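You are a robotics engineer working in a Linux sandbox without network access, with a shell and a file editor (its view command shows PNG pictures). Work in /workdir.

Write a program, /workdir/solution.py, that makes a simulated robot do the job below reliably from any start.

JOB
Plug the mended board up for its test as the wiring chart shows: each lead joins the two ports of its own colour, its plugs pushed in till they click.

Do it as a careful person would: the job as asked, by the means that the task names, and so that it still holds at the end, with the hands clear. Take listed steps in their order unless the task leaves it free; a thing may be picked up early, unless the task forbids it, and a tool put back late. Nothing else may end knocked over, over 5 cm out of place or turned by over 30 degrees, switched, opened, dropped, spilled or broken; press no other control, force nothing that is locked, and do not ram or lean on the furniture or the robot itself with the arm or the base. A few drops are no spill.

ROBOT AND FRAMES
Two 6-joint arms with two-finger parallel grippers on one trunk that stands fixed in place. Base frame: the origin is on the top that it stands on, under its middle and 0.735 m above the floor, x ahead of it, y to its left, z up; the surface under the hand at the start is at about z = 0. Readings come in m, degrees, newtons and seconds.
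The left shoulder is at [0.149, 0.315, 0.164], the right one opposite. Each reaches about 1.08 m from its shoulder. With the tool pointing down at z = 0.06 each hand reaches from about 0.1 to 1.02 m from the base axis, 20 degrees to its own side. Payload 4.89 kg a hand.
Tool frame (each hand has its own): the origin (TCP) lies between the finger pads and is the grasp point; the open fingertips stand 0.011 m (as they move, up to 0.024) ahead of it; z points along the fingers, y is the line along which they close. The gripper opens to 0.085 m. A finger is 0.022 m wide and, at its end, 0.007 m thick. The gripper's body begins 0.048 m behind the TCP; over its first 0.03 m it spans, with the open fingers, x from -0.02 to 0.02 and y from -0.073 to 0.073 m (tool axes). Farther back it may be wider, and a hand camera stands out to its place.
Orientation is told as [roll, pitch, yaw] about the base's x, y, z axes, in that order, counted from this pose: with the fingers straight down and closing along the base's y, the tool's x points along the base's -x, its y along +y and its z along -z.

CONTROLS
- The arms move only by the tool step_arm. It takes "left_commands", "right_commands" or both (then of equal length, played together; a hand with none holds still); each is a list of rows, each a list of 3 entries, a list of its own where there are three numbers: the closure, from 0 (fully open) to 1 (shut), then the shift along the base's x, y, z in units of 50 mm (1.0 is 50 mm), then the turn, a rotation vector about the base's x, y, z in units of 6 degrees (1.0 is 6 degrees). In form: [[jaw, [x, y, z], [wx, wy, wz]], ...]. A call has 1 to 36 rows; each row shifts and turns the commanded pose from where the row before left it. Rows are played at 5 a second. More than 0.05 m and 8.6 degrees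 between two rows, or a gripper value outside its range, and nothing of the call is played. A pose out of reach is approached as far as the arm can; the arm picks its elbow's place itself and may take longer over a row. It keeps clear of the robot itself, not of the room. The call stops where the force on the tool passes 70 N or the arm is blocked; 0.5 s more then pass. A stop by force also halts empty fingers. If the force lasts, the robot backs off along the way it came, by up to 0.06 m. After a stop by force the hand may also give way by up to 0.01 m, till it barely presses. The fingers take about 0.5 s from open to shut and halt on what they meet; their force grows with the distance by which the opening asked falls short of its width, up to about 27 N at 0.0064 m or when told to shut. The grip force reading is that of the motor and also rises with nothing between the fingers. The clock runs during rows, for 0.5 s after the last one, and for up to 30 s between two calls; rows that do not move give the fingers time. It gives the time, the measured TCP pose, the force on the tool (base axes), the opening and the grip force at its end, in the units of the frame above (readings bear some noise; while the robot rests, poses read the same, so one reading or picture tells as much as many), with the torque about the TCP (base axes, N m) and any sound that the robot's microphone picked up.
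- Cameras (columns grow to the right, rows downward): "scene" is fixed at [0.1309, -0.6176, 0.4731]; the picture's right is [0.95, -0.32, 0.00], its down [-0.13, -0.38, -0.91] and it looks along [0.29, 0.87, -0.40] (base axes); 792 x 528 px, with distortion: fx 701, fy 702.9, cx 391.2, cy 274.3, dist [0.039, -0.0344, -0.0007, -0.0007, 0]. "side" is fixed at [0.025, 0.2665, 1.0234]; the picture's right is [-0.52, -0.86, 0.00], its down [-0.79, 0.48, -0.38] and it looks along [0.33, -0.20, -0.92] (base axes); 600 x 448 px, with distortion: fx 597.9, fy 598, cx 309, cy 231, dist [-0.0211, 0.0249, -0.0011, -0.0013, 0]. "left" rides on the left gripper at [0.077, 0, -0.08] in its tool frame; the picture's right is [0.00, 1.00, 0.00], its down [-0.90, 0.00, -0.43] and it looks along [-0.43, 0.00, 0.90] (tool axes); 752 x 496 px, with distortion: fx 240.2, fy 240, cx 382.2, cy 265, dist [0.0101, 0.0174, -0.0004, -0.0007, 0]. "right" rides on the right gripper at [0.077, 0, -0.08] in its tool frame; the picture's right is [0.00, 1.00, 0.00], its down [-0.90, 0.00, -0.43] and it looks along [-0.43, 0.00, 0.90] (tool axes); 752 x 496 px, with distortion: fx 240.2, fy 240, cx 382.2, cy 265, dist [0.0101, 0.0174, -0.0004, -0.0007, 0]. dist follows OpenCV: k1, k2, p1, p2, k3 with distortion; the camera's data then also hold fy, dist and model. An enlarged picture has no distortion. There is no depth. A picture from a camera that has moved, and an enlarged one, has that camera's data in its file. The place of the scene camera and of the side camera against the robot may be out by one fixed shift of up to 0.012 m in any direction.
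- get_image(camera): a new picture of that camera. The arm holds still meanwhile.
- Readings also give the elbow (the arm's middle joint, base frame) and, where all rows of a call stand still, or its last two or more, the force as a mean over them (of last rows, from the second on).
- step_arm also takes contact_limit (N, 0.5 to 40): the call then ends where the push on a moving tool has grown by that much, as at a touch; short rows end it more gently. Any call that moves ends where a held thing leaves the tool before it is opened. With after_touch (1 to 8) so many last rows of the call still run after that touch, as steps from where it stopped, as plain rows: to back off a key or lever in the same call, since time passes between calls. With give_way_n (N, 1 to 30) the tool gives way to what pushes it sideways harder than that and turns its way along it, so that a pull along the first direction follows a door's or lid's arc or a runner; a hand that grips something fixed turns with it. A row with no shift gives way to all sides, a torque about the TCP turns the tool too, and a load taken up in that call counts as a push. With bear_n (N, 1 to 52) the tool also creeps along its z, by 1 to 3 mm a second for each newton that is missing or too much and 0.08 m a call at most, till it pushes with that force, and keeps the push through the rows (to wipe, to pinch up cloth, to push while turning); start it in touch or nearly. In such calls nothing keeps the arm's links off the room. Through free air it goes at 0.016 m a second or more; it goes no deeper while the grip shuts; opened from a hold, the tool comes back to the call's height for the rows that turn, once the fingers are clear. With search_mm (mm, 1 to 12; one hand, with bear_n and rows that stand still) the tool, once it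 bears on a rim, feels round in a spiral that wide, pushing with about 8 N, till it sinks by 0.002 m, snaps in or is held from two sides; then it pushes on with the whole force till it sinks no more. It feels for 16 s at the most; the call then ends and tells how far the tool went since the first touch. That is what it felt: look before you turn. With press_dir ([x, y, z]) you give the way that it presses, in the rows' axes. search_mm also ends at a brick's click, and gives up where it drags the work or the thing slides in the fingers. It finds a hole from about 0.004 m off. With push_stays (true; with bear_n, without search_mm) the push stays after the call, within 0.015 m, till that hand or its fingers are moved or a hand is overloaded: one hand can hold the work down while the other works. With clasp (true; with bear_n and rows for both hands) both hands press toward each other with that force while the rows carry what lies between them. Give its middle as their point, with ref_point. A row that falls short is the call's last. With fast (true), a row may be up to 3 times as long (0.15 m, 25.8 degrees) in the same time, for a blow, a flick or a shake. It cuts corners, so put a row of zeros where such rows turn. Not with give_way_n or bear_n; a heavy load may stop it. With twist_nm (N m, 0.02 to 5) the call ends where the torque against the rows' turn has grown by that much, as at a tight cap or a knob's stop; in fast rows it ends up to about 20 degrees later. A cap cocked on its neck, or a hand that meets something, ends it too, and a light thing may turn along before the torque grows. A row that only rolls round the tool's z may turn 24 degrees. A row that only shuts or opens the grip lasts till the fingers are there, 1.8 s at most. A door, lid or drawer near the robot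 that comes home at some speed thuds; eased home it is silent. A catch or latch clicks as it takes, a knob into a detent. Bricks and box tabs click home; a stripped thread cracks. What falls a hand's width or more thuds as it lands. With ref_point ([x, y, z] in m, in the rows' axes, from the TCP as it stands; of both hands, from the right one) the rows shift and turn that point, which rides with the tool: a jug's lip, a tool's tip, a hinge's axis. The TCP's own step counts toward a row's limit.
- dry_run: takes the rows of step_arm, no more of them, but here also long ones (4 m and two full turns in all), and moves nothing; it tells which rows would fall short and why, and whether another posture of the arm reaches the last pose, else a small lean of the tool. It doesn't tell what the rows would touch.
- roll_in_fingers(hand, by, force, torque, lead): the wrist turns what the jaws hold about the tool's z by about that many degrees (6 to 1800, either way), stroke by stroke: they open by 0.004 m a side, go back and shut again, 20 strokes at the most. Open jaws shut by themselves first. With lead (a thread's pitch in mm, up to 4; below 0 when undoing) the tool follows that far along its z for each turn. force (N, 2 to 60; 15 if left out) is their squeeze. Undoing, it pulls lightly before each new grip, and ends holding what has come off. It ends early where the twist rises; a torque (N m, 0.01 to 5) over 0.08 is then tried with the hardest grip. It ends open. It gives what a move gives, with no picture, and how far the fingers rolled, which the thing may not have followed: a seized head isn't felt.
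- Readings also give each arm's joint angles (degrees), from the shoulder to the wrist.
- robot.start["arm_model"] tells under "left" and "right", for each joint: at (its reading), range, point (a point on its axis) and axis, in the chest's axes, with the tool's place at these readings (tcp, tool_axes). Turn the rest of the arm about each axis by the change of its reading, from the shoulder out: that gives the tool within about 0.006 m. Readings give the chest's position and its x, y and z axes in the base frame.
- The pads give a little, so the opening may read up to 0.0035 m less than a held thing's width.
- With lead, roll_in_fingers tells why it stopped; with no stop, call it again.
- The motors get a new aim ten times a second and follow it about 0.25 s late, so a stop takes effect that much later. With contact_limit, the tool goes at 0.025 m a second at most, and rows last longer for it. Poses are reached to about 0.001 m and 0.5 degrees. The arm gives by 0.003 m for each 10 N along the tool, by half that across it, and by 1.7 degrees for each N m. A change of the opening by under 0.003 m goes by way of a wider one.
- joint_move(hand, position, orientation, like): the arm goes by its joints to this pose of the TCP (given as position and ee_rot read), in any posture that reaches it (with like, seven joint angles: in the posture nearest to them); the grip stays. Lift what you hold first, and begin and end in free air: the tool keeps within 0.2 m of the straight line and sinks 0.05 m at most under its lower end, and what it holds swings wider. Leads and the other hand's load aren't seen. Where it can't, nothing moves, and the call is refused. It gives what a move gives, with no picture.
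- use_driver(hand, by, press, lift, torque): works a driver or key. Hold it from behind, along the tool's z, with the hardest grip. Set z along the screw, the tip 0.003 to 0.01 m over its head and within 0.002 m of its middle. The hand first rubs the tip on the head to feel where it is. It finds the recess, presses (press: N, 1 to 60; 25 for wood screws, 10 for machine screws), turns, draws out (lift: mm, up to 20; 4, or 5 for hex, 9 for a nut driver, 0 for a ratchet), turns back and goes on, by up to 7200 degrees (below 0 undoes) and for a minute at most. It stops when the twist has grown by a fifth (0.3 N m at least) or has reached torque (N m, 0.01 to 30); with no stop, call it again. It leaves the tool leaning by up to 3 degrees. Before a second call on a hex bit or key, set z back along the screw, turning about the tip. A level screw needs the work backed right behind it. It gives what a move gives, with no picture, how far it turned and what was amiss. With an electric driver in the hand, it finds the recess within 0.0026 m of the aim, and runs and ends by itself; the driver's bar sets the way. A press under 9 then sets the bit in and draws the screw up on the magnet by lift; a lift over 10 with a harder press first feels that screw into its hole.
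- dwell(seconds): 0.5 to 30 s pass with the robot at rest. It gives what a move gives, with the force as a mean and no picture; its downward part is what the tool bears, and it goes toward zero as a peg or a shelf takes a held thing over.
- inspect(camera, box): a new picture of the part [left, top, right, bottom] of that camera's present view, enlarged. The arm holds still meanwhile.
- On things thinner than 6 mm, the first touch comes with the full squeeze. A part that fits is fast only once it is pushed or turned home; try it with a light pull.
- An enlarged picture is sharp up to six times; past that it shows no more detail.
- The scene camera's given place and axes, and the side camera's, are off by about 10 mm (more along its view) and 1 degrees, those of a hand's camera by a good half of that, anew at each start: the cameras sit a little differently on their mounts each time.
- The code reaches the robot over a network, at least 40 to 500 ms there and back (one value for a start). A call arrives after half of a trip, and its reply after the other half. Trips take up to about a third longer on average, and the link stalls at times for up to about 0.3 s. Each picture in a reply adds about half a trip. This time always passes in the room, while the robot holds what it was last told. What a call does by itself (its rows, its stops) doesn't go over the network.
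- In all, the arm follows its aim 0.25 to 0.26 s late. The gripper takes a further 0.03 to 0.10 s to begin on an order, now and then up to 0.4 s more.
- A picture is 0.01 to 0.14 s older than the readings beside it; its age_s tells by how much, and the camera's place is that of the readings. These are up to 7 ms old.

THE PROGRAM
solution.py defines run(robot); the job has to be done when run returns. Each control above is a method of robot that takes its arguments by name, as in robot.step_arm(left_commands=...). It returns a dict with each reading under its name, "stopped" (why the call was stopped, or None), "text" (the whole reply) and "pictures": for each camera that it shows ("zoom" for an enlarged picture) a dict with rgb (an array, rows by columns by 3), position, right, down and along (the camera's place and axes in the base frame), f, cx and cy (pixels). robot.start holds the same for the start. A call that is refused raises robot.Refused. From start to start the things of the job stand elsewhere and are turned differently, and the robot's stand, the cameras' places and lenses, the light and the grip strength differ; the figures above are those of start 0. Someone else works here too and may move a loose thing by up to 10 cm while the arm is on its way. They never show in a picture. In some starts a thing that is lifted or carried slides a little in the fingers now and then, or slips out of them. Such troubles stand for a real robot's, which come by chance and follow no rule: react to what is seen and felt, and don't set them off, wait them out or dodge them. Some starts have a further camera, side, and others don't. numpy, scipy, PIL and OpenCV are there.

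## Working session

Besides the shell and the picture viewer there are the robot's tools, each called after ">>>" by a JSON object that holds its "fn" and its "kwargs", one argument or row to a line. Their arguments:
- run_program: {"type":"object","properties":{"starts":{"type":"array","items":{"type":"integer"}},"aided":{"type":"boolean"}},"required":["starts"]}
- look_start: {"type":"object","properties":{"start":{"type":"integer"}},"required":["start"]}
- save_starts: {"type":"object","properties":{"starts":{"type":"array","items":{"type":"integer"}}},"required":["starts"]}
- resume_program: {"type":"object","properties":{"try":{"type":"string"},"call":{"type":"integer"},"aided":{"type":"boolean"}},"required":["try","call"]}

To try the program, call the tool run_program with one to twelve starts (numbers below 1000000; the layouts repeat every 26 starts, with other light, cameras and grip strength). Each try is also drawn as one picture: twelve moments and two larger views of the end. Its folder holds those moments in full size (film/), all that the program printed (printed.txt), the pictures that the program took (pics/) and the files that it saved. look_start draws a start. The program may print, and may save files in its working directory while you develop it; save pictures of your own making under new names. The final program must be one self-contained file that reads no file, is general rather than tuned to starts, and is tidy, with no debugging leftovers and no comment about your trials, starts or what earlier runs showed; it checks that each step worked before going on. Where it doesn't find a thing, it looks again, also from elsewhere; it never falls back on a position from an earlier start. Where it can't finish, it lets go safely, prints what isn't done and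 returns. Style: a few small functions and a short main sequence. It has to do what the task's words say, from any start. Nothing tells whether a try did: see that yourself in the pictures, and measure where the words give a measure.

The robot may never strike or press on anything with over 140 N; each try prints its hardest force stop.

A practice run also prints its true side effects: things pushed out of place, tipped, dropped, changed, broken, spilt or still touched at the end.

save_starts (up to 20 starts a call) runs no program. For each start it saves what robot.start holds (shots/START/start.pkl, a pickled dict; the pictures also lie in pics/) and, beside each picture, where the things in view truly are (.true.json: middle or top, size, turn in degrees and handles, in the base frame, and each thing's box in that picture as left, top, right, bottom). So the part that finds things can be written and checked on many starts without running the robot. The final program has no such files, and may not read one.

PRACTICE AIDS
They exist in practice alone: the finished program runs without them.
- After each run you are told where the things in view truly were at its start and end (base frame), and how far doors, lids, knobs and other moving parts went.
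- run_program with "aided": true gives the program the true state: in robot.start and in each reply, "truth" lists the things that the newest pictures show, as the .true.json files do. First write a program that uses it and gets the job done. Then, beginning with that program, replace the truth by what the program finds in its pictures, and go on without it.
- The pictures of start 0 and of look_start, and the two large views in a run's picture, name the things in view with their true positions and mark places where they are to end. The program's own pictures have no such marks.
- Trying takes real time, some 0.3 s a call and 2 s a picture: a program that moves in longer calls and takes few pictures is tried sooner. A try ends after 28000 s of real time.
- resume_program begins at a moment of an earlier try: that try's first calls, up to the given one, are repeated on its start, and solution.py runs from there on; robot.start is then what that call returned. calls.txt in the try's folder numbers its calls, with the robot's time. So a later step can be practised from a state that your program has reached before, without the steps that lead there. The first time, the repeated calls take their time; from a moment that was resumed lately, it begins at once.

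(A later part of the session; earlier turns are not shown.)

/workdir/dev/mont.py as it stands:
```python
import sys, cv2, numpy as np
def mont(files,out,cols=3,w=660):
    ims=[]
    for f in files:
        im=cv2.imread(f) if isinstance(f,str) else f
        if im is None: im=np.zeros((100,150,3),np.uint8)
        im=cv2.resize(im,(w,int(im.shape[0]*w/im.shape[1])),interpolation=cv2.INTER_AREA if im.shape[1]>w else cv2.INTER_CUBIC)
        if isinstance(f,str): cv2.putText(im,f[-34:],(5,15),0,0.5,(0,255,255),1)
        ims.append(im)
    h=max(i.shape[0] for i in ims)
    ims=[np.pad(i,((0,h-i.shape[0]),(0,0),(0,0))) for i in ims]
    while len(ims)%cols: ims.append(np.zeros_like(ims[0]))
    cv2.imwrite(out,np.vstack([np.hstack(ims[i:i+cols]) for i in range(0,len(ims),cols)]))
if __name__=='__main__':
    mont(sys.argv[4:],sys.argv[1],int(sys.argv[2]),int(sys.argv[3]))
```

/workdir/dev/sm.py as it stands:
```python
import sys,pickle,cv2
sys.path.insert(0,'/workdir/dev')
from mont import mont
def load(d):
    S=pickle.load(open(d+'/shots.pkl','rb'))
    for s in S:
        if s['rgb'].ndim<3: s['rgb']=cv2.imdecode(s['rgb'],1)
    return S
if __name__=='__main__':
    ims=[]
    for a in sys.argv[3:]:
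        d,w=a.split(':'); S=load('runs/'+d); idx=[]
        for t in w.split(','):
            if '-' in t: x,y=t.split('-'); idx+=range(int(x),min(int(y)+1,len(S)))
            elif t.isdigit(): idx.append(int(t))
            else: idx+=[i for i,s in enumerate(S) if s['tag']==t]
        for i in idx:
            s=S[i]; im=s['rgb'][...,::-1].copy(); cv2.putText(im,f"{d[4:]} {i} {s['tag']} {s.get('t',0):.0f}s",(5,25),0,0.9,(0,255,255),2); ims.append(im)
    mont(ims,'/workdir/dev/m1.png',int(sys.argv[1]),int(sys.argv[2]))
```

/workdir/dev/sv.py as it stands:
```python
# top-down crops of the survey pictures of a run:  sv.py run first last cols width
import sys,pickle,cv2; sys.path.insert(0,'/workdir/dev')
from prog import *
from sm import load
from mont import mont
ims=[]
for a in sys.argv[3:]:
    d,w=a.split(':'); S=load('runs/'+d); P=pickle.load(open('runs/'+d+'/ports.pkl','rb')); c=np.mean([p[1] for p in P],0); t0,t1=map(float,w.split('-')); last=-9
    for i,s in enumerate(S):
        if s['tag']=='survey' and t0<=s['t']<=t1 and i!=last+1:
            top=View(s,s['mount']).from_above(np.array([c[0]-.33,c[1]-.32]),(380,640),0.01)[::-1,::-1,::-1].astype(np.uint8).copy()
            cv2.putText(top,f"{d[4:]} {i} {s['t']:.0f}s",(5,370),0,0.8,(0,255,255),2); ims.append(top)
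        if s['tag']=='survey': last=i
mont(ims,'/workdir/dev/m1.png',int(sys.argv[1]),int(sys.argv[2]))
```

>>> {"fn": "run_program", "kwargs": {
  "starts": [55,64,73,59,63,26,56,66,42,49,50,51],
  "aided": true
}}

```text
start 55: the program ran to its end; ended at 514 s after 265 calls; force stops 0; side effects: none; picture: runs/024_start55/film.png
truly, at the start (base frame, m): blue lead middle [0.27, 0.128, 0.003]; blue plug middle [0.368, 0.168, 0.006], turned -94.0 degrees; blue plug middle [0.364, 0.116, 0.006], turned -94.0 degrees; green lead middle [0.259, 0.382, 0.003]; green plug middle [0.359, 0.397, 0.006], turned -96.0 degrees; green plug middle [0.353, 0.346, 0.006], turned -96.0 degrees; yellow lead middle [0.26, -0.111, 0.003]; yellow plug middle [0.331, -0.039, 0.006], turned -60.0 degrees; yellow plug middle [0.357, -0.084, 0.006], turned -60.0 degrees; red lead middle [0.207, 0.249, 0.003]; red plug middle [0.302, 0.212, 0.006], turned -126.0 degrees; red plug middle [0.271, 0.17, 0.006], turned -126.0 degrees; wiring chart middle [0.593, 0.17, 0.133], turned -90.0 degrees; new copper stator middle [0.41, 0.715, 0.019], turned -90.0 degrees; red scrap tray middle [0.32, 0.595, 0.014], turned -90.0 degrees; blower motor leaflet middle [0.584, 0.88, 0.133], turned -90.0 degrees
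truly, at the end (base frame, m): blue lead middle [0.347, 0.349, 0.022]; blue plug middle [0.379, 0.236, 0.032], turned -90.0 degrees; blue plug middle [0.379, 0.425, 0.032], turned -90.0 degrees; green lead middle [0.286, 0.255, 0.016]; green plug middle [0.379, 0.32, 0.032], turned -90.0 degrees; green plug middle [0.379, 0.192, 0.032], turned -90.0 degrees; yellow lead middle [0.286, 0.084, 0.016]; yellow plug middle [0.379, 0.147, 0.032], turned -89.0 degrees; yellow plug middle [0.379, 0.02, 0.032], turned -91.0 degrees; red lead middle [0.307, 0.01, 0.029]; red plug middle [0.379, -0.085, 0.032], turned -91.0 degrees; red plug middle [0.379, 0.104, 0.032], turned -90.0 degrees; wiring chart middle [0.593, 0.17, 0.133], turned -90.0 degrees; white block capacitor middle [0.325, -0.32, 0.018], turned -90.0 degrees; power board leaflet middle [0.549, -0.49, 0.133], turned -90.0 degrees; blue relay middle [0.325, -0.25, 0.014], turned -90.0 degrees
All four leads are plugged in.

start 64: the program ran to its end; ended at 364 s after 218 calls; force stops 0; side effects: none; picture: runs/024_start64/film.png
truly, at the start (base frame, m): blue lead middle [0.25, 0.039, 0.003]; blue plug middle [0.342, 0.082, 0.006], turned -80.0 degrees; blue plug middle [0.351, 0.031, 0.006], turned -80.0 degrees; green lead middle [0.253, 0.339, 0.003]; green plug middle [0.35, 0.365, 0.006], turned -90.0 degrees; green plug middle [0.35, 0.313, 0.006], turned -90.0 degrees; yellow lead middle [0.245, -0.044, 0.003]; yellow plug middle [0.345, -0.053, 0.006], turned -110.0 degrees; yellow plug middle [0.327, -0.102, 0.006], turned -110.0 degrees; red lead middle [0.256, 0.154, 0.003]; red plug middle [0.333, 0.22, 0.006], turned -65.0 degrees; red plug middle [0.356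, 0.173, 0.006], turned -65.0 degrees; wiring chart middle [0.589, 0.16, 0.133], turned -90.0 degrees; new copper stator middle [0.41, 0.715, 0.019], turned -90.0 degrees; red scrap tray middle [0.32, 0.595, 0.014], turned -90.0 degrees; burnt stator middle [0.235, 0.715, 0.019], turned -90.0 degrees
truly, at the end (base frame, m): blue lead middle [0.305, 0.333, 0.031]; blue plug middle [0.379, 0.236, 0.032], turned -90.0 degrees; blue plug middle [0.379, 0.425, 0.032], turned -90.0 degrees; green lead middle [0.286, 0.255, 0.016]; green plug middle [0.379, 0.32, 0.032], turned -90.0 degrees; green plug middle [0.379, 0.192, 0.032], turned -90.0 degrees; yellow lead middle [0.286, 0.084, 0.017]; yellow plug middle [0.379, 0.148, 0.032], turned -90.0 degrees; yellow plug middle [0.379, 0.02, 0.032], turned -91.0 degrees; red lead middle [0.306, 0.01, 0.031]; red plug middle [0.379, -0.085, 0.033], turned -90.0 degrees; red plug middle [0.379, 0.104, 0.033], turned -89.0 degrees; wiring chart middle [0.589, 0.16, 0.133], turned -90.0 degrees; power board leaflet middle [0.549, -0.49, 0.133], turned -90.0 degrees; white block capacitor middle [0.325, -0.32, 0.018], turned -90.0 degrees; finned heat sink middle [0.215, -0.305, 0.02], turned -90.0 degrees
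All four leads are plugged in.

start 73: the program ran to its end; ended at 399 s after 238 calls; force stops 0; side effects: none; picture: runs/024_start73/film.png
truly, at the start (base frame, m): blue lead middle [0.201, 0.065, 0.003]; blue plug middle [0.284, 0.123, 0.006], turned -70.0 degrees; blue plug middle [0.302, 0.075, 0.006], turned -70.0 degrees; green lead middle [0.23, 0.296, 0.003]; green plug middle [0.306, 0.363, 0.006], turned -64.0 degrees; green plug middle [0.329, 0.317, 0.006], turned -64.0 degrees; yellow lead middle [0.224, -0.126, 0.003]; yellow plug middle [0.307, -0.068, 0.006], turned -70.0 degrees; yellow plug middle [0.324, -0.117, 0.006], turned -70.0 degrees; red lead middle [0.185, 0.185, 0.003]; red plug middle [0.255, 0.258, 0.006], turned -59.0 degrees; red plug middle [0.282, 0.213, 0.006], turned -59.0 degrees; wiring chart middle [0.602, 0.178, 0.133], turned -90.0 degrees; red scrap tray middle [0.32, 0.595, 0.014], turned -90.0 degrees; new copper stator middle [0.41, 0.715, 0.019], turned -90.0 degrees; blue relay middle [0.325, -0.25, 0.014], turned -90.0 degrees
truly, at the end (base frame, m): blue lead middle [0.306, 0.334, 0.032]; blue plug middle [0.379, 0.236, 0.032], turned -90.0 degrees; blue plug middle [0.379, 0.425, 0.032], turned -90.0 degrees; green lead middle [0.286, 0.256, 0.016]; green plug middle [0.379, 0.32, 0.032], turned -90.0 degrees; green plug middle [0.379, 0.192, 0.032], turned -90.0 degrees; yellow lead middle [0.285, 0.084, 0.018]; yellow plug middle [0.379, 0.148, 0.032], turned -89.0 degrees; yellow plug middle [0.379, 0.02, 0.032], turned -91.0 degrees; red lead middle [0.336, -0.001, 0.027]; red plug middle [0.379, -0.085, 0.032], turned -90.0 degrees; red plug middle [0.379, 0.104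, 0.033], turned -90.0 degrees; wiring chart middle [0.602, 0.178, 0.133], turned -90.0 degrees; white block capacitor middle [0.325, -0.32, 0.018], turned -90.0 degrees; power board leaflet middle [0.549, -0.49, 0.133], turned -90.0 degrees; finned heat sink middle [0.215, -0.305, 0.02], turned -90.0 degrees
All four leads are plugged in.

start 59: the program ran to its end; ended at 479 s after 223 calls; force stops 0; side effects: none; picture: runs/024_start59/film.png
truly, at the start (base frame, m): blue lead middle [0.267, 0.067, 0.003]; blue plug middle [0.368, 0.062, 0.006], turned -108.0 degrees; blue plug middle [0.352, 0.013, 0.006], turned -108.0 degrees; green lead middle [0.259, 0.382, 0.003]; green plug middle [0.333, 0.451, 0.006], turned -62.0 degrees; green plug middle [0.357, 0.404, 0.006], turned -62.0 degrees; yellow lead middle [0.174, -0.015, 0.003]; yellow plug middle [0.269, 0.019, 0.006], turned -85.0 degrees; yellow plug middle [0.273, -0.032, 0.006], turned -85.0 degrees; red lead middle [0.193, 0.19, 0.003]; red plug middle [0.274, 0.251, 0.006], turned -68.0 degrees; red plug middle [0.294, 0.203, 0.006], turned -68.0 degrees; wiring chart middle [0.593, 0.17, 0.133], turned -90.0 degrees; red scrap tray middle [0.32, 0.595, 0.014], turned -90.0 degrees; new copper stator middle [0.41, 0.715, 0.019], turned -90.0 degrees; burnt stator middle [0.235, 0.715, 0.019], turned -90.0 degrees
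truly, at the end (base frame, m): blue lead middle [0.307, 0.335, 0.031]; blue plug middle [0.379, 0.236, 0.032], turned -90.0 degrees; blue plug middle [0.379, 0.425, 0.032], turned -90.0 degrees; green lead middle [0.286, 0.256, 0.016]; green plug middle [0.379, 0.32, 0.032], turned -90.0 degrees; green plug middle [0.379, 0.192, 0.032], turned -90.0 degrees; yellow lead middle [0.286, 0.084, 0.016]; yellow plug middle [0.379, 0.148, 0.032], turned -90.0 degrees; yellow plug middle [0.379, 0.02, 0.032], turned -90.0 degrees; red lead middle [0.306, 0.01, 0.03]; red plug middle [0.379, -0.085, 0.032], turned -90.0 degrees; red plug middle [0.379, 0.104, 0.032], turned -90.0 degrees; wiring chart middle [0.593, 0.17, 0.133], turned -90.0 degrees; white block capacitor middle [0.325, -0.32, 0.018], turned -90.0 degrees; power board leaflet middle [0.549, -0.49, 0.133], turned -90.0 degrees; blue relay middle [0.325, -0.25, 0.014], turned -90.0 degrees
All four leads are plugged in.

start 63: the program ran to its end; ended at 896 s after 570 calls; force stops 0; side effects: none; picture: runs/024_start63/film.png
truly, at the start (base frame, m): blue lead middle [0.247, 0.133, 0.003]; blue plug middle [0.347, 0.125, 0.006], turned -109.0 degrees; blue plug middle [0.33, 0.076, 0.006], turned -109.0 degrees; green lead middle [0.254, 0.462, 0.003]; green plug middle [0.355, 0.461, 0.006], turned -106.0 degrees; green plug middle [0.341, 0.411, 0.006], turned -106.0 degrees; yellow lead middle [0.125, 0.096, 0.003]; yellow plug middle [0.223, 0.07, 0.006], turned -120.0 degrees; yellow plug middle [0.196, 0.025, 0.006], turned -120.0 degrees; red lead middle [0.179, 0.255, 0.003]; red plug middle [0.28, 0.267, 0.006], turned -98.0 degrees; red plug middle [0.273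, 0.216, 0.006], turned -98.0 degrees; wiring chart middle [0.596, 0.247, 0.133], turned -90.0 degrees; red scrap tray middle [0.32, 0.645, 0.014], turned -90.0 degrees; new copper stator middle [0.41, 0.765, 0.019], turned -90.0 degrees; blue relay middle [0.325, -0.2, 0.014], turned -90.0 degrees
truly, at the end (base frame, m): blue lead middle [0.095, -0.033, 0.016]; blue plug middle [0.139, 0.043, 0.011], turned -75.0 degrees; blue plug middle [0.215, -0.091, 0.009], turned -134.0 degrees; green lead middle [0.286, 0.306, 0.017]; green plug middle [0.379, 0.37, 0.032], turned -90.0 degrees; green plug middle [0.379, 0.242, 0.032], turned -90.0 degrees; yellow lead middle [0.286, 0.134, 0.016]; yellow plug middle [0.379, 0.198, 0.032], turned -90.0 degrees; yellow plug middle [0.379, 0.07, 0.032], turned -90.0 degrees; red lead middle [0.305, 0.06, 0.029]; red plug middle [0.379, -0.035, 0.032], turned -90.0 degrees; red plug middle [0.379, 0.154, 0.032], turned -90.0 degrees; wiring chart middle [0.596, 0.247, 0.133], turned -90.0 degrees; power board leaflet middle [0.549, -0.44, 0.133], turned -90.0 degrees; white block capacitor middle [0.325, -0.27, 0.018], turned -90.0 degrees; finned heat sink middle [0.215, -0.255, 0.02], turned -90.0 degrees
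Not done: not plugged in at both ends: blue.

start 26: the program ran to its end; ended at 376 s after 230 calls; force stops 0; side effects: none; picture: runs/024_start26/film.png
truly, at the start (base frame, m): blue lead middle [0.258, 0.0, 0.003]; blue plug middle [0.348, 0.046, 0.006], turned -78.0 degrees; blue plug middle [0.359, -0.005, 0.006], turned -78.0 degrees; green lead middle [0.154, 0.295, 0.003]; green plug middle [0.234, 0.358, 0.006], turned -67.0 degrees; green plug middle [0.254, 0.31, 0.006], turned -67.0 degrees; yellow lead middle [0.246, -0.086, 0.003]; yellow plug middle [0.341, -0.051, 0.006], turned -85.0 degrees; yellow plug middle [0.346, -0.103, 0.006], turned -85.0 degrees; red lead middle [0.218, 0.211, 0.003]; red plug middle [0.312, 0.249, 0.006], turned -83.0 degrees; red plug middle [0.319, 0.198, 0.006], turned -83.0 degrees; wiring chart middle [0.591, 0.166, 0.133], turned -90.0 degrees; new copper stator middle [0.41, 0.715, 0.019], turned -90.0 degrees; red scrap tray middle [0.32, 0.595, 0.014], turned -90.0 degrees; blower motor leaflet middle [0.584, 0.88, 0.133], turned -90.0 degrees
truly, at the end (base frame, m): blue lead middle [0.305, 0.333, 0.031]; blue plug middle [0.379, 0.236, 0.032], turned -90.0 degrees; blue plug middle [0.379, 0.425, 0.032], turned -90.0 degrees; green lead middle [0.286, 0.256, 0.016]; green plug middle [0.379, 0.32, 0.032], turned -90.0 degrees; green plug middle [0.379, 0.192, 0.032], turned -90.0 degrees; yellow lead middle [0.286, 0.084, 0.016]; yellow plug middle [0.379, 0.148, 0.032], turned -90.0 degrees; yellow plug middle [0.379, 0.02, 0.032], turned -90.0 degrees; red lead middle [0.306, 0.01, 0.03]; red plug middle [0.379, -0.085, 0.032], turned -90.0 degrees; red plug middle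 [0.379, 0.104, 0.032], turned -90.0 degrees; wiring chart middle [0.591, 0.166, 0.133], turned -90.0 degrees; power board leaflet middle [0.549, -0.49, 0.133], turned -90.0 degrees; white block capacitor middle [0.325, -0.32, 0.018], turned -90.0 degrees; blue relay middle [0.325, -0.25, 0.014], turned -90.0 degrees
All four leads are plugged in.

start 56: the program ran to its end; ended at 377 s after 208 calls; force stops 0; side effects: none; picture: runs/024_start56/film.png
truly, at the start (base frame, m): blue lead middle [0.268, 0.199, 0.003]; blue plug middle [0.369, 0.209, 0.006], turned -99.0 degrees; blue plug middle [0.36, 0.157, 0.006], turned -99.0 degrees; green lead middle [0.262, 0.368, 0.003]; green plug middle [0.334, 0.443, 0.006], turned -60.0 degrees; green plug middle [0.366, 0.378, 0.007], turned -68.0 degrees; yellow lead middle [0.263, -0.04, 0.003]; yellow plug middle [0.352, 0.008, 0.006], turned -77.0 degrees; yellow plug middle [0.364, -0.043, 0.006], turned -77.0 degrees; red lead middle [0.272, 0.359, 0.006]; red plug middle [0.365, 0.304, 0.006], turned -128.0 degrees; red plug middle [0.313, 0.271, 0.006], turned -137.0 degrees; wiring chart middle [0.6, 0.166, 0.133], turned -90.0 degrees; new copper stator middle [0.41, 0.715, 0.019], turned -90.0 degrees; red scrap tray middle [0.32, 0.595, 0.014], turned -90.0 degrees; blower motor leaflet middle [0.584, 0.88, 0.133], turned -90.0 degrees
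truly, at the end (base frame, m): blue lead middle [0.308, 0.336, 0.031]; blue plug middle [0.379, 0.236, 0.032], turned -90.0 degrees; blue plug middle [0.379, 0.425, 0.032], turned -90.0 degrees; green lead middle [0.286, 0.256, 0.016]; green plug middle [0.379, 0.32, 0.032], turned -90.0 degrees; green plug middle [0.379, 0.192, 0.032], turned -90.0 degrees; yellow lead middle [0.286, 0.083, 0.016]; yellow plug middle [0.379, 0.148, 0.032], turned -90.0 degrees; yellow plug middle [0.379, 0.02, 0.032], turned -90.0 degrees; red lead middle [0.304, 0.011, 0.028]; red plug middle [0.379, -0.085, 0.032], turned -90.0 degrees; red plug middle [0.379, 0.104, 0.032], turned -90.0 degrees; wiring chart middle [0.6, 0.166, 0.133], turned -90.0 degrees; white block capacitor middle [0.325, -0.32, 0.018], turned -90.0 degrees; power board leaflet middle [0.549, -0.49, 0.133], turned -90.0 degrees; blue relay middle [0.325, -0.25, 0.014], turned -90.0 degrees
All four leads are plugged in.

start 66: the program ran to its end; ended at 401 s after 209 calls; force stops 0; side effects: none; picture: runs/024_start66/film.png
truly, at the start (base frame, m): blue lead middle [0.207, 0.002, 0.004]; blue plug middle [0.271, 0.071, 0.006], turned -62.0 degrees; blue plug middle [0.313, 0.03, 0.006], turned -68.0 degrees; green lead middle [0.25, 0.407, 0.003]; green plug middle [0.342, 0.448, 0.006], turned -81.0 degrees; green plug middle [0.35, 0.397, 0.006], turned -81.0 degrees; yellow lead middle [0.181, -0.026, 0.003]; yellow plug middle [0.283, -0.036, 0.007], turned -108.0 degrees; yellow plug middle [0.264, -0.083, 0.006], turned -110.0 degrees; red lead middle [0.193, 0.267, 0.003]; red plug middle [0.294, 0.277, 0.006], turned -99.0 degrees; red plug middle [0.285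, 0.226, 0.006], turned -99.0 degrees; new copper stator middle [0.41, 0.715, 0.019], turned -90.0 degrees; red scrap tray middle [0.32, 0.595, 0.014], turned -90.0 degrees; wiring chart middle [0.593, 0.17, 0.133], turned -90.0 degrees; blower motor leaflet middle [0.584, 0.88, 0.133], turned -90.0 degrees
truly, at the end (base frame, m): blue lead middle [0.306, 0.334, 0.031]; blue plug middle [0.379, 0.236, 0.032], turned -90.0 degrees; blue plug middle [0.379, 0.425, 0.032], turned -90.0 degrees; green lead middle [0.286, 0.256, 0.016]; green plug middle [0.379, 0.32, 0.032], turned -90.0 degrees; green plug middle [0.379, 0.192, 0.032], turned -90.0 degrees; yellow lead middle [0.286, 0.084, 0.017]; yellow plug middle [0.379, 0.148, 0.032], turned -90.0 degrees; yellow plug middle [0.379, 0.02, 0.032], turned -90.0 degrees; red lead middle [0.306, 0.01, 0.029]; red plug middle [0.379, -0.085, 0.032], turned -90.0 degrees; red plug middle [0.379, 0.104, 0.032], turned -90.0 degrees; wiring chart middle [0.593, 0.17, 0.133], turned -90.0 degrees; power board leaflet middle [0.549, -0.49, 0.133], turned -90.0 degrees; white block capacitor middle [0.325, -0.32, 0.018], turned -90.0 degrees; finned heat sink middle [0.215, -0.305, 0.02], turned -90.0 degrees
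All four leads are plugged in.

start 42: the program ran to its end; ended at 342 s after 209 calls; force stops 0; side effects: none; picture: runs/024_start42/film.png
truly, at the start (base frame, m): blue lead middle [0.279, 0.165, 0.003]; blue plug middle [0.379, 0.177, 0.006], turned -98.0 degrees; blue plug middle [0.372, 0.126, 0.006], turned -98.0 degrees; green lead middle [0.216, 0.324, 0.004]; green plug middle [0.283, 0.4, 0.006], turned -58.0 degrees; green plug middle [0.311, 0.355, 0.006], turned -56.0 degrees; yellow lead middle [0.314, -0.076, 0.003]; yellow plug middle [0.391, -0.011, 0.006], turned -65.0 degrees; yellow plug middle [0.413, -0.059, 0.006], turned -65.0 degrees; red lead middle [0.262, 0.308, 0.003]; red plug middle [0.361, 0.285, 0.006], turned -119.0 degrees; red plug middle [0.336, 0.239, 0.006], turned -117.0 degrees; new copper stator middle [0.46, 0.715, 0.019], turned -90.0 degrees; red scrap tray middle [0.37, 0.595, 0.014], turned -90.0 degrees; wiring chart middle [0.645, 0.187, 0.133], turned -89.0 degrees; burnt stator middle [0.285, 0.715, 0.019], turned -90.0 degrees
truly, at the end (base frame, m): blue lead middle [0.363, 0.349, 0.029]; blue plug middle [0.429, 0.236, 0.032], turned -91.0 degrees; blue plug middle [0.429, 0.425, 0.033], turned -90.0 degrees; green lead middle [0.336, 0.255, 0.017]; green plug middle [0.429, 0.32, 0.032], turned -90.0 degrees; green plug middle [0.429, 0.192, 0.032], turned -90.0 degrees; yellow lead middle [0.336, 0.083, 0.016]; yellow plug middle [0.429, 0.148, 0.032], turned -90.0 degrees; yellow plug middle [0.429, 0.02, 0.032], turned -90.0 degrees; red lead middle [0.356, 0.01, 0.028]; red plug middle [0.429, -0.085, 0.032], turned -90.0 degrees; red plug middle [0.429, 0.104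, 0.032], turned -90.0 degrees; wiring chart middle [0.645, 0.187, 0.133], turned -89.0 degrees; white block capacitor middle [0.375, -0.32, 0.018], turned -90.0 degrees; finned heat sink middle [0.265, -0.305, 0.02], turned -90.0 degrees; blue parts carrier middle [0.32, -0.285, 0.005], turned -90.0 degrees
All four leads are plugged in.

start 49: the program ran to its end; ended at 319 s after 212 calls; force stops 0; side effects: none; picture: runs/024_start49/film.png
truly, at the start (base frame, m): blue lead middle [0.27, 0.053, 0.003]; blue plug middle [0.344, 0.121, 0.006], turned -62.0 degrees; blue plug middle [0.369, 0.076, 0.006], turned -61.0 degrees; green lead middle [0.139, 0.289, 0.003]; green plug middle [0.219, 0.35, 0.006], turned -68.0 degrees; green plug middle [0.239, 0.302, 0.006], turned -68.0 degrees; yellow lead middle [0.224, -0.03, 0.003]; yellow plug middle [0.325, -0.047, 0.006], turned -114.0 degrees; yellow plug middle [0.303, -0.093, 0.006], turned -116.0 degrees; red lead middle [0.205, 0.239, 0.003]; red plug middle [0.311, 0.249, 0.006], turned -117.0 degrees; red plug middle [0.288, 0.203, 0.006], turned -117.0 degrees; wiring chart middle [0.597, 0.168, 0.133], turned -89.0 degrees; red scrap tray middle [0.32, 0.595, 0.014], turned -90.0 degrees; new copper stator middle [0.41, 0.715, 0.019], turned -90.0 degrees; burnt stator middle [0.235, 0.715, 0.019], turned -90.0 degrees
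truly, at the end (base frame, m): blue lead middle [0.305, 0.333, 0.032]; blue plug middle [0.379, 0.236, 0.032], turned -90.0 degrees; blue plug middle [0.379, 0.425, 0.032], turned -90.0 degrees; green lead middle [0.286, 0.256, 0.016]; green plug middle [0.379, 0.32, 0.032], turned -90.0 degrees; green plug middle [0.379, 0.192, 0.032], turned -90.0 degrees; yellow lead middle [0.286, 0.084, 0.017]; yellow plug middle [0.379, 0.148, 0.033], turned -89.0 degrees; yellow plug middle [0.379, 0.02, 0.032], turned -90.0 degrees; red lead middle [0.309, 0.004, 0.032]; red plug middle [0.379, -0.085, 0.033], turned -90.0 degrees; red plug middle [0.379, 0.104, 0.032], turned -90.0 degrees; wiring chart middle [0.597, 0.168, 0.133], turned -89.0 degrees; white block capacitor middle [0.325, -0.32, 0.018], turned -90.0 degrees; power board leaflet middle [0.549, -0.49, 0.133], turned -90.0 degrees; finned heat sink middle [0.215, -0.305, 0.02], turned -90.0 degrees
All four leads are plugged in.

start 50: the program ran to its end; ended at 789 s after 479 calls; force stops 0; side effects: none; picture: runs/024_start50/film.png
truly, at the start (base frame, m): blue lead middle [0.25, 0.174, 0.003]; blue plug middle [0.352, 0.201, 0.006], turned -109.0 degrees; blue plug middle [0.335, 0.152, 0.006], turned -109.0 degrees; green lead middle [0.215, 0.307, 0.003]; green plug middle [0.29, 0.375, 0.006], turned -62.0 degrees; green plug middle [0.313, 0.329, 0.006], turned -63.0 degrees; yellow lead middle [0.255, -0.072, 0.003]; yellow plug middle [0.353, -0.046, 0.006], turned -90.0 degrees; yellow plug middle [0.353, -0.098, 0.006], turned -90.0 degrees; red lead middle [0.187, 0.208, 0.003]; red plug middle [0.267, 0.243, 0.006], turned -84.0 degrees; red plug middle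 [0.291, 0.229, 0.006], turned -73.0 degrees; wiring chart middle [0.596, 0.155, 0.133], turned -89.0 degrees; new copper stator middle [0.41, 0.715, 0.019], turned -90.0 degrees; red scrap tray middle [0.32, 0.595, 0.014], turned -90.0 degrees; blower motor leaflet middle [0.584, 0.88, 0.133], turned -90.0 degrees
truly, at the end (base frame, m): blue lead middle [0.337, 0.111, 0.031]; blue plug middle [0.379, 0.235, 0.032], turned -87.0 degrees; blue plug middle [0.427, -0.001, 0.025], turned -168.0 degrees; green lead middle [0.286, 0.256, 0.017]; green plug middle [0.379, 0.32, 0.032], turned -90.0 degrees; green plug middle [0.379, 0.192, 0.032], turned -90.0 degrees; yellow lead middle [0.285, 0.084, 0.017]; yellow plug middle [0.379, 0.148, 0.032], turned -89.0 degrees; yellow plug middle [0.379, 0.02, 0.032], turned -91.0 degrees; red lead middle [0.336, 0.0, 0.027]; red plug middle [0.379, -0.085, 0.032], turned -90.0 degrees; red plug middle [0.379, 0.104, 0.032], turned -90.0 degrees; wiring chart middle [0.596, 0.155, 0.133], turned -89.0 degrees; power board leaflet middle [0.549, -0.49, 0.133], turned -90.0 degrees; white block capacitor middle [0.325, -0.32, 0.018], turned -90.0 degrees; blue relay middle [0.325, -0.25, 0.014], turned -90.0 degrees
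Not done: not plugged in at both ends: blue.

start 51: the program ran to its end; ended at 921 s after 618 calls; force stops 0; side effects: none; picture: runs/024_start51/film.png
truly, at the start (base frame, m): blue lead middle [0.202, 0.185, 0.004]; blue plug middle [0.302, 0.198, 0.007], turned -100.0 degrees; blue plug middle [0.291, 0.122, 0.006], turned -113.0 degrees; green lead middle [0.277, 0.311, 0.003]; green plug middle [0.37, 0.303, 0.006], turned -97.0 degrees; green plug middle [0.364, 0.251, 0.006], turned -97.0 degrees; yellow lead middle [0.211, -0.022, 0.003]; yellow plug middle [0.307, -0.055, 0.006], turned -124.0 degrees; yellow plug middle [0.278, -0.098, 0.006], turned -124.0 degrees; red lead middle [0.216, 0.181, 0.005]; red plug middle [0.274, 0.264, 0.006], turned -52.0 degrees; red plug middle [0.306, 0.226, 0.006], turned -49.0 degrees; wiring chart middle [0.595, 0.251, 0.133], turned -90.0 degrees; red scrap tray middle [0.32, 0.595, 0.014], turned -90.0 degrees; new copper stator middle [0.41, 0.715, 0.019], turned -90.0 degrees; burnt stator middle [0.235, 0.715, 0.019], turned -90.0 degrees
truly, at the end (base frame, m): blue lead middle [0.105, -0.036, 0.02]; blue plug middle [0.006, -0.111, 0.009], turned 88.0 degrees; blue plug middle [0.118, 0.079, 0.011], turned 146.0 degrees; green lead middle [0.288, 0.268, 0.018]; green plug middle [0.379, 0.32, 0.032], turned -90.0 degrees; green plug middle [0.379, 0.192, 0.032], turned -90.0 degrees; yellow lead middle [0.286, 0.086, 0.015]; yellow plug middle [0.379, 0.148, 0.032], turned -90.0 degrees; yellow plug middle [0.379, 0.02, 0.032], turned -90.0 degrees; red lead middle [0.322, -0.004, 0.021]; red plug middle [0.379, -0.085, 0.032], turned -90.0 degrees; red plug middle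 [0.379, 0.104, 0.032], turned -90.0 degrees; wiring chart middle [0.595, 0.251, 0.133], turned -90.0 degrees; power board leaflet middle [0.549, -0.49, 0.133], turned -90.0 degrees; white block capacitor middle [0.325, -0.32, 0.018], turned -90.0 degrees; blue relay middle [0.325, -0.25, 0.014], turned -90.0 degrees
Not done: not plugged in at both ends: blue.
```

```bash
cd /workdir; python3 dev/sum.py 024; python3 dev/sv.py 6 320 024_start63:0-520 024_start50:0-600
```

```text
024_start26  b b Y. Y. R. R.!nosnap. g[lean25] G[lean25]<n10,p-24> G. B. B.++++++++
024_start42  b Y. Y. R^. R. g[lean25] G. G. B. B.++++++++
024_start49  b Y. Y. R. R. g[lean25]!stop G[lean25]<n10,p-23> G. B. B(-5,0,27).++++++++
024_start50  b Y. Y. r(-32,0,20)!reach R^. R[yaw-142]. g[lean25]!stop G. G. B. B(-32,0,20) B<n6,p16>!reach!fail@416!reach!reach B(-3,0,27)[lean-25][yaw158]!tip40+ B!tip40- B!miss@496 B!miss@503 B!miss@509 B!miss@516 B!stop[unplug!] B!stop[unplug!] B!stop[unplug!] B!stop[unplug!] NONE++++ None+ None+ G(-3,4,27)[yaw156]!stop[yaw156]!stop!miss@626 NONE+++++++ None NONE!DROP+++++++ None NONE+++++++ None NONE+++++++ None NONE+++++++ None
024_start51  b^ Y^. Y. r R^. R. G. G. B!tip70- B!tip70- B!tip70+ B!tip70+ B!tip70- B!tip70- B!tip70+ B!tip70+ B!tip70- B!tip70- B!tip70+ B!tip70+ B!tip70- NONE+++++ None+ None NONE+++++ None+ None NONE+++++ None+ None NONE+++++ None+ None NONE+++++ None+ None NONE+++++ None+ None
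024_start55  b!stop b^!stop Y<n10,p-6> Y. R. R. G. G. B. B!miss@381 B(-32,0,14) B.+++++++ 1.9!pop[unplug].++++++++
024_start56  b Y. Y. R^. R. g G. G. B. B.++++++++
024_start59  b b^ Y. Y. r R. R. G. G. B. B.+ -0.9++++++
024_start63  b b^ r Y(-32,0,20) Y. Y. R. R. G. G. B^!tip70- B!tip70+ B!tip70+ B!tip70- B!tip70- B!tip70+ B!tip70+ B!tip70- B^!tip40- B!tip70+ B!tip70+ B!tip70- NONE+++++ None+ None NONE+++++ None+ None NONE+++++ None+ None NONE+ -0.9+++ None+ None NONE+++++ None+ None NONE+++++ None+ None
024_start64  b b r Y. Y. R. R. G. G. B. B.++++++++
024_start66  b^!stop Y. Y. r R. R. G. G. B. B.++++++++
024_start73  b b Y. Y. r(-5,4,34) R^. R[yaw-134]. g G. G. B. B.++++++++
```

View /workdir/dev/m1.png

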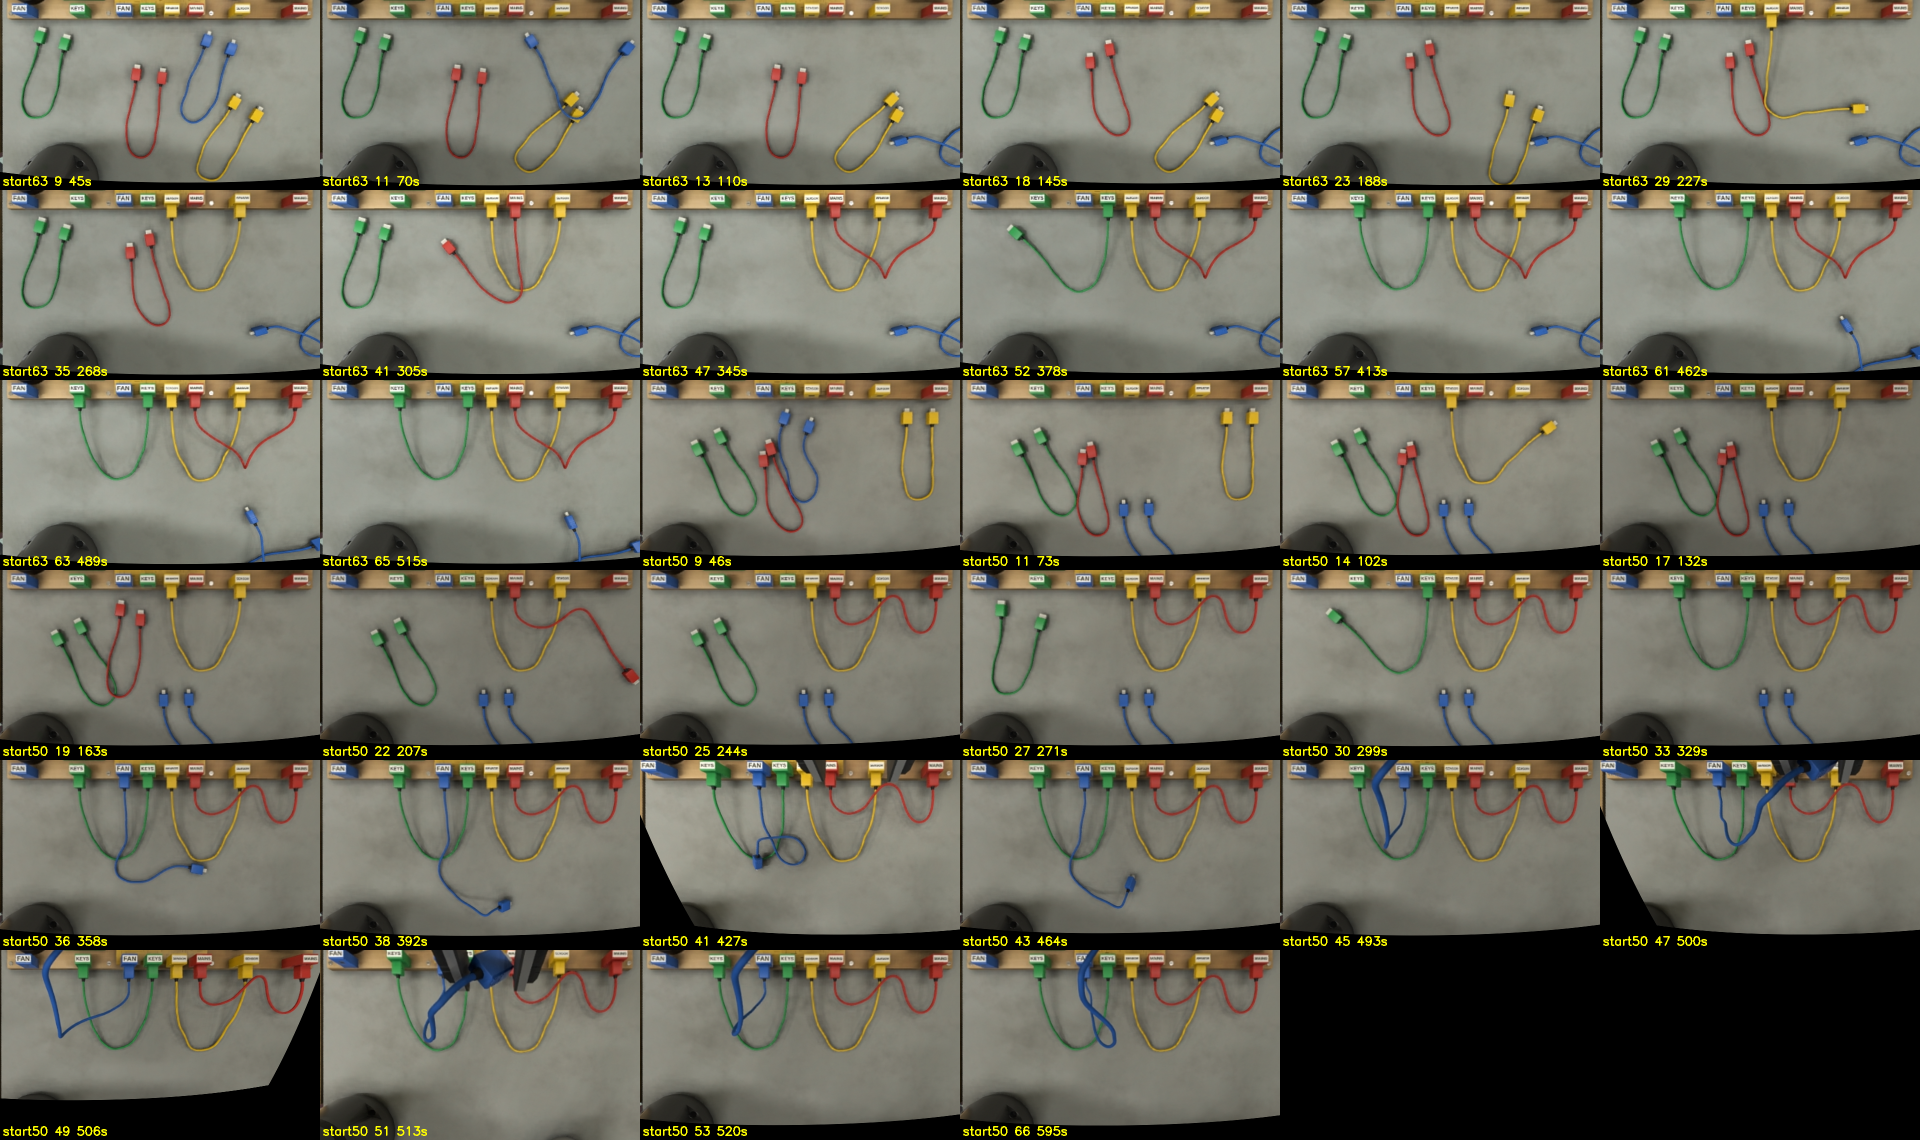

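```bash
cd /workdir && awk '{match($0,/(t=|mv )[0-9]+/); t=substr($0,RSTART+2,RLENGTH-2)+0; if (t>=355 && t<=495) print}' runs/024_start50/log.txt | cut -c1-215; cat dev/sm.py
```

```text
    mv 355.9 l 3 [0.3762 0.2357 0.1003] [0.2, 2.6, 0.1] 0.0269 [-0.2, -0.3, -1.1]
plug_in t=355.9 OK None [0.3s]
    mv 358.2 l 8 [0.3503 0.1706 0.2697] [0.2, 10.1, -0.2] 0.0269 [0.3, 0.2, 1.1]
survey t=358.2 b(0.209,0.094,-101|1.31) [0.6s]
next_step t=358.2 b(0.209,0.094,-101|1.31) -> [0.379  0.425  0.0325] [0.0s]
    mv 361.5 l 8 [0.2697 0.0932 0.1104] [0.2, -0.1, 0.2] 0.0269 [0.0, -0.8, 0.2]
choose_grip t=361.5 b(0.210,0.095,-100|1.33) (-32, 0, 0, 20) true ('b', [0.209, 0.094, 0.006], 260.0, 90) [0.3s]
choose_pose t=361.5 (array([0.2153, 0.1262, 0.0255]), array([-100.,    0.,    0.])) [0.0s]
    mv 366.5 l 15 [0.216  0.1261 0.0651] [-99.9, 0.0, 0.1] 0.0201 [0.9, -0.7, 0.2]
    mv 370.1 l 14 [0.2154 0.1267 0.0242] [-99.9, 0.0, 0.1] 0.0201 [0.3, -0.6, -0.6]
    mv 376.9 l 6 [0.2154 0.1266 0.0243] [-99.9, 0.0, 0.1] 0.0038 [-0.6, -0.3, -0.5]
    mv 378.3 l 3 [0.2155 0.1273 0.0761] [-99.9, 0.0, 0.1] 0.0038 [-0.5, -0.1, -0.5]
take t=378.3 Hold(offset=array([ 0.0324,  0.    , -0.0183]), lean=np.float64(0.0), roll=0) [0.5s]
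parking_spot t=378.3 [0.1698 0.1001 0.006 ] [0.1s]
    mv 379.4 l 1 [0.2157 0.1272 0.076 ] [-99.9, 0.0, 0.1] 0.0038 [-0.2, 0.0, -0.3]
    mv 383.1 l 15 [0.137  0.0997 0.0642] [-0.1, -0.1, -0.1] 0.0038 [0.5, -0.2, -0.3]
    mv 386.6 l 14 [0.1372 0.0993 0.0259] [-0.1, -0.1, -0.1] 0.0038 [0.4, 0.0, 0.7]
    mv 388.2 l 3 [0.1372 0.0994 0.0259] [-0.1, -0.1, -0.1] 0.0459 [-0.8, -1.0, -1.5]
    mv 389.5 l 3 [0.1365 0.099  0.0751] [-0.1, -0.1, -0.2] 0.0459 [0.3, 0.6, 0.9]
    mv 392.5 l 11 [0.3491 0.1691 0.2702] [-0.2, 10.0, -0.4] 0.0459 [0.2, -0.4, -0.3]
survey t=392.5 b(0.135,0.119,-70|1.03) [0.6s]
next_step t=392.5 b(0.135,0.119,-70|1.03) -> [0.379  0.425  0.0325] [0.0s]
    mv 396.0 l 9 [0.1937 0.1202 0.1071] [-0.1, -0.2, -0.1] 0.0459 [-0.8, 0.2, -0.2]
choose_grip t=396.0 b(0.140,0.120,-94|1.13) (-5, 0, 0, 34) true ('b', [0.138, 0.121, 0.014], 269.0, 50) [0.3s]
choose_pose t=396.0 (array([0.1401, 0.1254, 0.0255]), array([-94.5,   0. ,   0. ])) [0.0s]
    mv 400.8 l 14 [0.1399 0.1254 0.065 ] [-94.8, -0.1, 0.0] 0.0339 [-0.1, 0.0, -0.7]
    mv 404.3 l 14 [0.1398 0.1256 0.024 ] [-94.7, -0.1, -0.1] 0.0339 [-0.6, 0.3, 0.6]
    mv 406.5 l 7 [0.1398 0.1256 0.0241] [-94.7, -0.1, -0.1] 0.018 [0.0, 0.2, -0.3]
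    mv 407.9 l 3 [0.1393 0.1246 0.0758] [-94.7, -0.1, -0.1] 0.018 [-0.2, 0.1, -0.5]
take t=407.9 Hold(offset=array([ 0.0051,  0.    , -0.0181]), lean=np.float64(0.0), roll=0) [0.4s]
parking_spot t=407.9 [0.1598 0.1201 0.006 ] [0.1s]
    mv 413.1 l 22 [0.3346 0.4242 0.0737] [0.0, 0.0, 0.1] 0.018 [0.2, -0.1, 0.5]
    mv 414.5 l 3 [0.3547 0.4246 0.0504] [-0.1, -0.1, 0.1] 0.018 [0.2, -1.0, -1.0]
held_pose t=414.5 [ 7.7  0.6 -9.3] 15.7 n=6 true (array([  5.3,   0.4, -12.4]), (0.0, 52)) [0.3s]
    mv 416.5 l 4 [0.3562 0.4241 0.044 ] [-0.1, -10.8, 0.2] 0.018 [-0.3, 0.2, 0.1] left hand out of reach, approached as far as the arm can: row 3 (row 3: the arm would meet the robot's body; s
plug_in t=416.5 FAILED Hold(offset=array([ 0.0077,  0.0006, -0.0093]), lean=np.float64(-17.67511531914606), roll=0) [0.4s]
    mv 417.7 l 2 [0.3557 0.4245 0.0762] [-0.1, -10.7, 0.1] 0.018 [0.3, 0.1, -0.2]
    mv 419.0 l 21 [0.3331 0.3852 0.0731] [0.0, -11.3, -0.2] 0.018 [0.1, -0.6, 0.4] left hand out of reach, approached as far as the arm can: row 3 (row 3: the arm would meet the robot's body; s
    mv 419.9 l 20 [0.3331 0.3851 0.073 ] [0.0, -11.3, -0.2] 0.018 [-0.4, -0.4, 0.0] left hand out of reach, approached as far as the arm can: row 1 (row 1: the arm would meet the robot's body; s
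    mv 420.9 l 1 [0.3331 0.3851 0.073 ] [0.0, -11.3, -0.2] 0.018 [-0.1, -0.1, -0.3]
    mv 422.4 l 3 [0.3331 0.3851 0.073 ] [0.0, -11.3, -0.2] 0.0456 [0.4, -0.3, -0.6]
    mv 423.7 l 3 [0.3318 0.3848 0.1237] [0.0, -11.5, -0.1] 0.0456 [-0.1, 0.0, 0.7]
    mv 426.9 l 12 [0.318  0.0504 0.2197] [-0.1, 9.6, 0.3] 0.0461 [0.1, 0.1, -0.8]
survey t=426.9 b(0.221,0.256,179|1.17) [0.6s]
next_step t=426.9 b(0.221,0.256,179|1.17) -> [0.379  0.425  0.0325] [0.0s]
    mv 430.4 l 9 [0.2786 0.2553 0.1093] [-0.1, 0.0, 0.4] 0.0461 [0.9, -0.2, 0.6]
choose_grip t=430.4 b(0.225,0.253,158|1.25) (-3, 3, 0, 27) true ('b', [0.224, 0.252, 0.014], 141.0, 63) [0.3s]
choose_pose t=430.4 (array([0.232 , 0.2466, 0.0279]), array([158., -25.,   0.])) [0.0s]
    mv 437.3 l 23 [0.2323 0.2466 0.0674] [158.2, -25.2, 0.2] 0.0268 [-0.4, -0.3, 0.3]
    mv 440.8 l 14 [0.2318 0.2472 0.0273] [158.0, -25.2, 0.3] 0.0268 [-0.7, -0.3, -1.2]
    mv 443.0 l 7 [0.2318 0.2473 0.0274] [158.0, -25.2, 0.3] 0.0217 [0.0, 1.0, 0.0]
    mv 444.4 l 3 [0.2312 0.2466 0.0761] [158.0, -25.2, 0.3] 0.0217 [0.3, -0.3, 0.4]
take t=444.4 Hold(offset=array([-0.0016,  0.    , -0.0229]), lean=np.float64(-25.0), roll=40) [0.4s]
parking_spot t=444.4 [0.1698 0.1501 0.006 ] [0.1s]
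    mv 449.8 l 23 [0.1725 0.1501 0.0996] [0.0, -0.1, -0.4] 0.0217 [0.4, 0.0, -0.7]
    mv 451.9 l 6 [0.1728 0.1354 0.0939] [-0.2, -0.2, 40.0] 0.0217 [1.0, 0.3, -0.6]
    mv 456.3 l 18 [0.173  0.1354 0.0396] [-0.2, -0.2, 39.9] 0.0217 [0.0, -0.3, -0.9]
    mv 458.3 l 3 [0.1729 0.1355 0.0396] [0.3, -0.2, 39.9] 0.0272 [-0.2, 0.6, -0.2]
    mv 459.6 l 3 [0.1732 0.1036 0.0782] [0.3, -0.3, 39.9] 0.0272 [0.7, -0.2, -0.1]
    mv 461.6 l 6 [0.1726 0.103  0.1381] [0.0, -0.3, -0.2] 0.0272 [-0.2, -0.3, 0.2]
lay_flat t=461.6 40 1 [0.0s]
    mv 464.1 l 9 [0.3513 0.1711 0.2685] [-0.1, 9.7, -0.1] 0.0272 [-0.4, 0.1, 0.1]
survey t=464.1 b(0.181,0.148,-20|1.10) [0.6s]
next_step t=464.1 b(0.181,0.148,-20|1.10) -> [0.379  0.425  0.0325] [0.0s]
    mv 467.4 l 8 [0.2418 0.1471 0.1103] [0.0, 0.0, -0.2] 0.0272 [-0.1, 0.1, 0.4]
choose_grip t=467.4 b(0.186,0.149,-28|1.04) (-5, -3, 0, 34) true ('b', [0.182, 0.149, 0.015], -62.0, 49) [0.3s]
choose_pose t=467.4 (array([0.1807, 0.1484, 0.0255]), array([-27.5,   0. ,   0. ])) [0.0s]
    mv 470.1 l 4 [0.1826 0.1489 0.0654] [-27.5, -0.2, -0.2] 0.0346 [0.5, -0.5, -0.5]
    mv 473.6 l 14 [0.1811 0.1489 0.0246] [-27.4, -0.1, -0.3] 0.0346 [0.1, -0.1, 0.2]
    mv 475.7 l 7 [0.1811 0.1489 0.0247] [-27.4, -0.1, -0.3] 0.0207 [0.1, -0.6, -0.1]
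    mv 477.1 l 3 [0.1816 0.1489 0.0758] [-27.4, -0.1, -0.3] 0.0207 [0.2, -0.4, -0.9]
take t=477.1 Hold(offset=array([ 0.0048,  0.    , -0.0187]), lean=np.float64(0.0), roll=40) [0.5s]
parking_spot t=477.1 [0.1698 0.1501 0.006 ] [0.1s]
    mv 478.7 l 4 [0.1661 0.1495 0.0949] [0.0, 0.1, 0.3] 0.0207 [-0.3, -0.3, -0.5]
    mv 481.2 l 6 [0.1656 0.1369 0.0905] [-0.2, 0.1, 40.3] 0.0207 [0.3, -0.5, -0.7]
    mv 485.6 l 18 [0.1656 0.1377 0.0357] [-0.1, 0.1, 40.1] 0.0207 [0.0, 0.2, -0.8]
    mv 486.9 l 3 [0.166  0.1378 0.0367] [-0.2, 0.1, 40.1] 0.0315 [0.1, 0.2, -0.1]
    mv 488.4 l 3 [0.1645 0.1056 0.0749] [-0.1, 0.1, 40.1] 0.0315 [0.2, 0.3, -0.7]
    mv 490.4 l 6 [0.1651 0.1048 0.1355] [-0.2, 0.2, 0.2] 0.0315 [0.2, 0.2, -0.3]
lay_flat t=490.4 40 -1 [0.0s]
    mv 492.9 l 9 [0.3499 0.1695 0.2691] [0.1, 10.1, 0.0] 0.0315 [-0.2, 0.4, 0.3]
survey t=492.9 b(0.365,0.298,172|0.90) [0.8s]
next_step t=492.9 b(0.365,0.298,172|0.90) -> [0.379  0.425  0.0325] [0.0s]
import sys,pickle,cv2
sys.path.insert(0,'/workdir/dev')
from mont import mont
def load(d):
    S=pickle.load(open(d+'/shots.pkl','rb'))
    for s in S:
        if s['rgb'].ndim<3: s['rgb']=cv2.imdecode(s['rgb'],1)
    return S
if __name__=='__main__':
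    ims=[]
    for a in sys.argv[3:]:
        d,w=a.split(':'); S=load('runs/'+d); idx=[]
        for t in w.split(','):
            if '-' in t: x,y=t.split('-'); idx+=range(int(x),min(int(y)+1,len(S)))
            elif t.isdigit(): idx.append(int(t))
            else: idx+=[i for i,s in enumerate(S) if s['tag']==t]
        for i in idx:
            s=S[i]; im=s['rgb'][...,::-1].copy(); cv2.putText(im,f"{d[4:]} {i} {s['tag']} {s.get('t',0):.0f}s",(5,25),0,0.9,(0,255,255),2); ims.append(im)
    mont(ims,'/workdir/dev/m1.png',int(sys.argv[1]),int(sys.argv[2]))
```

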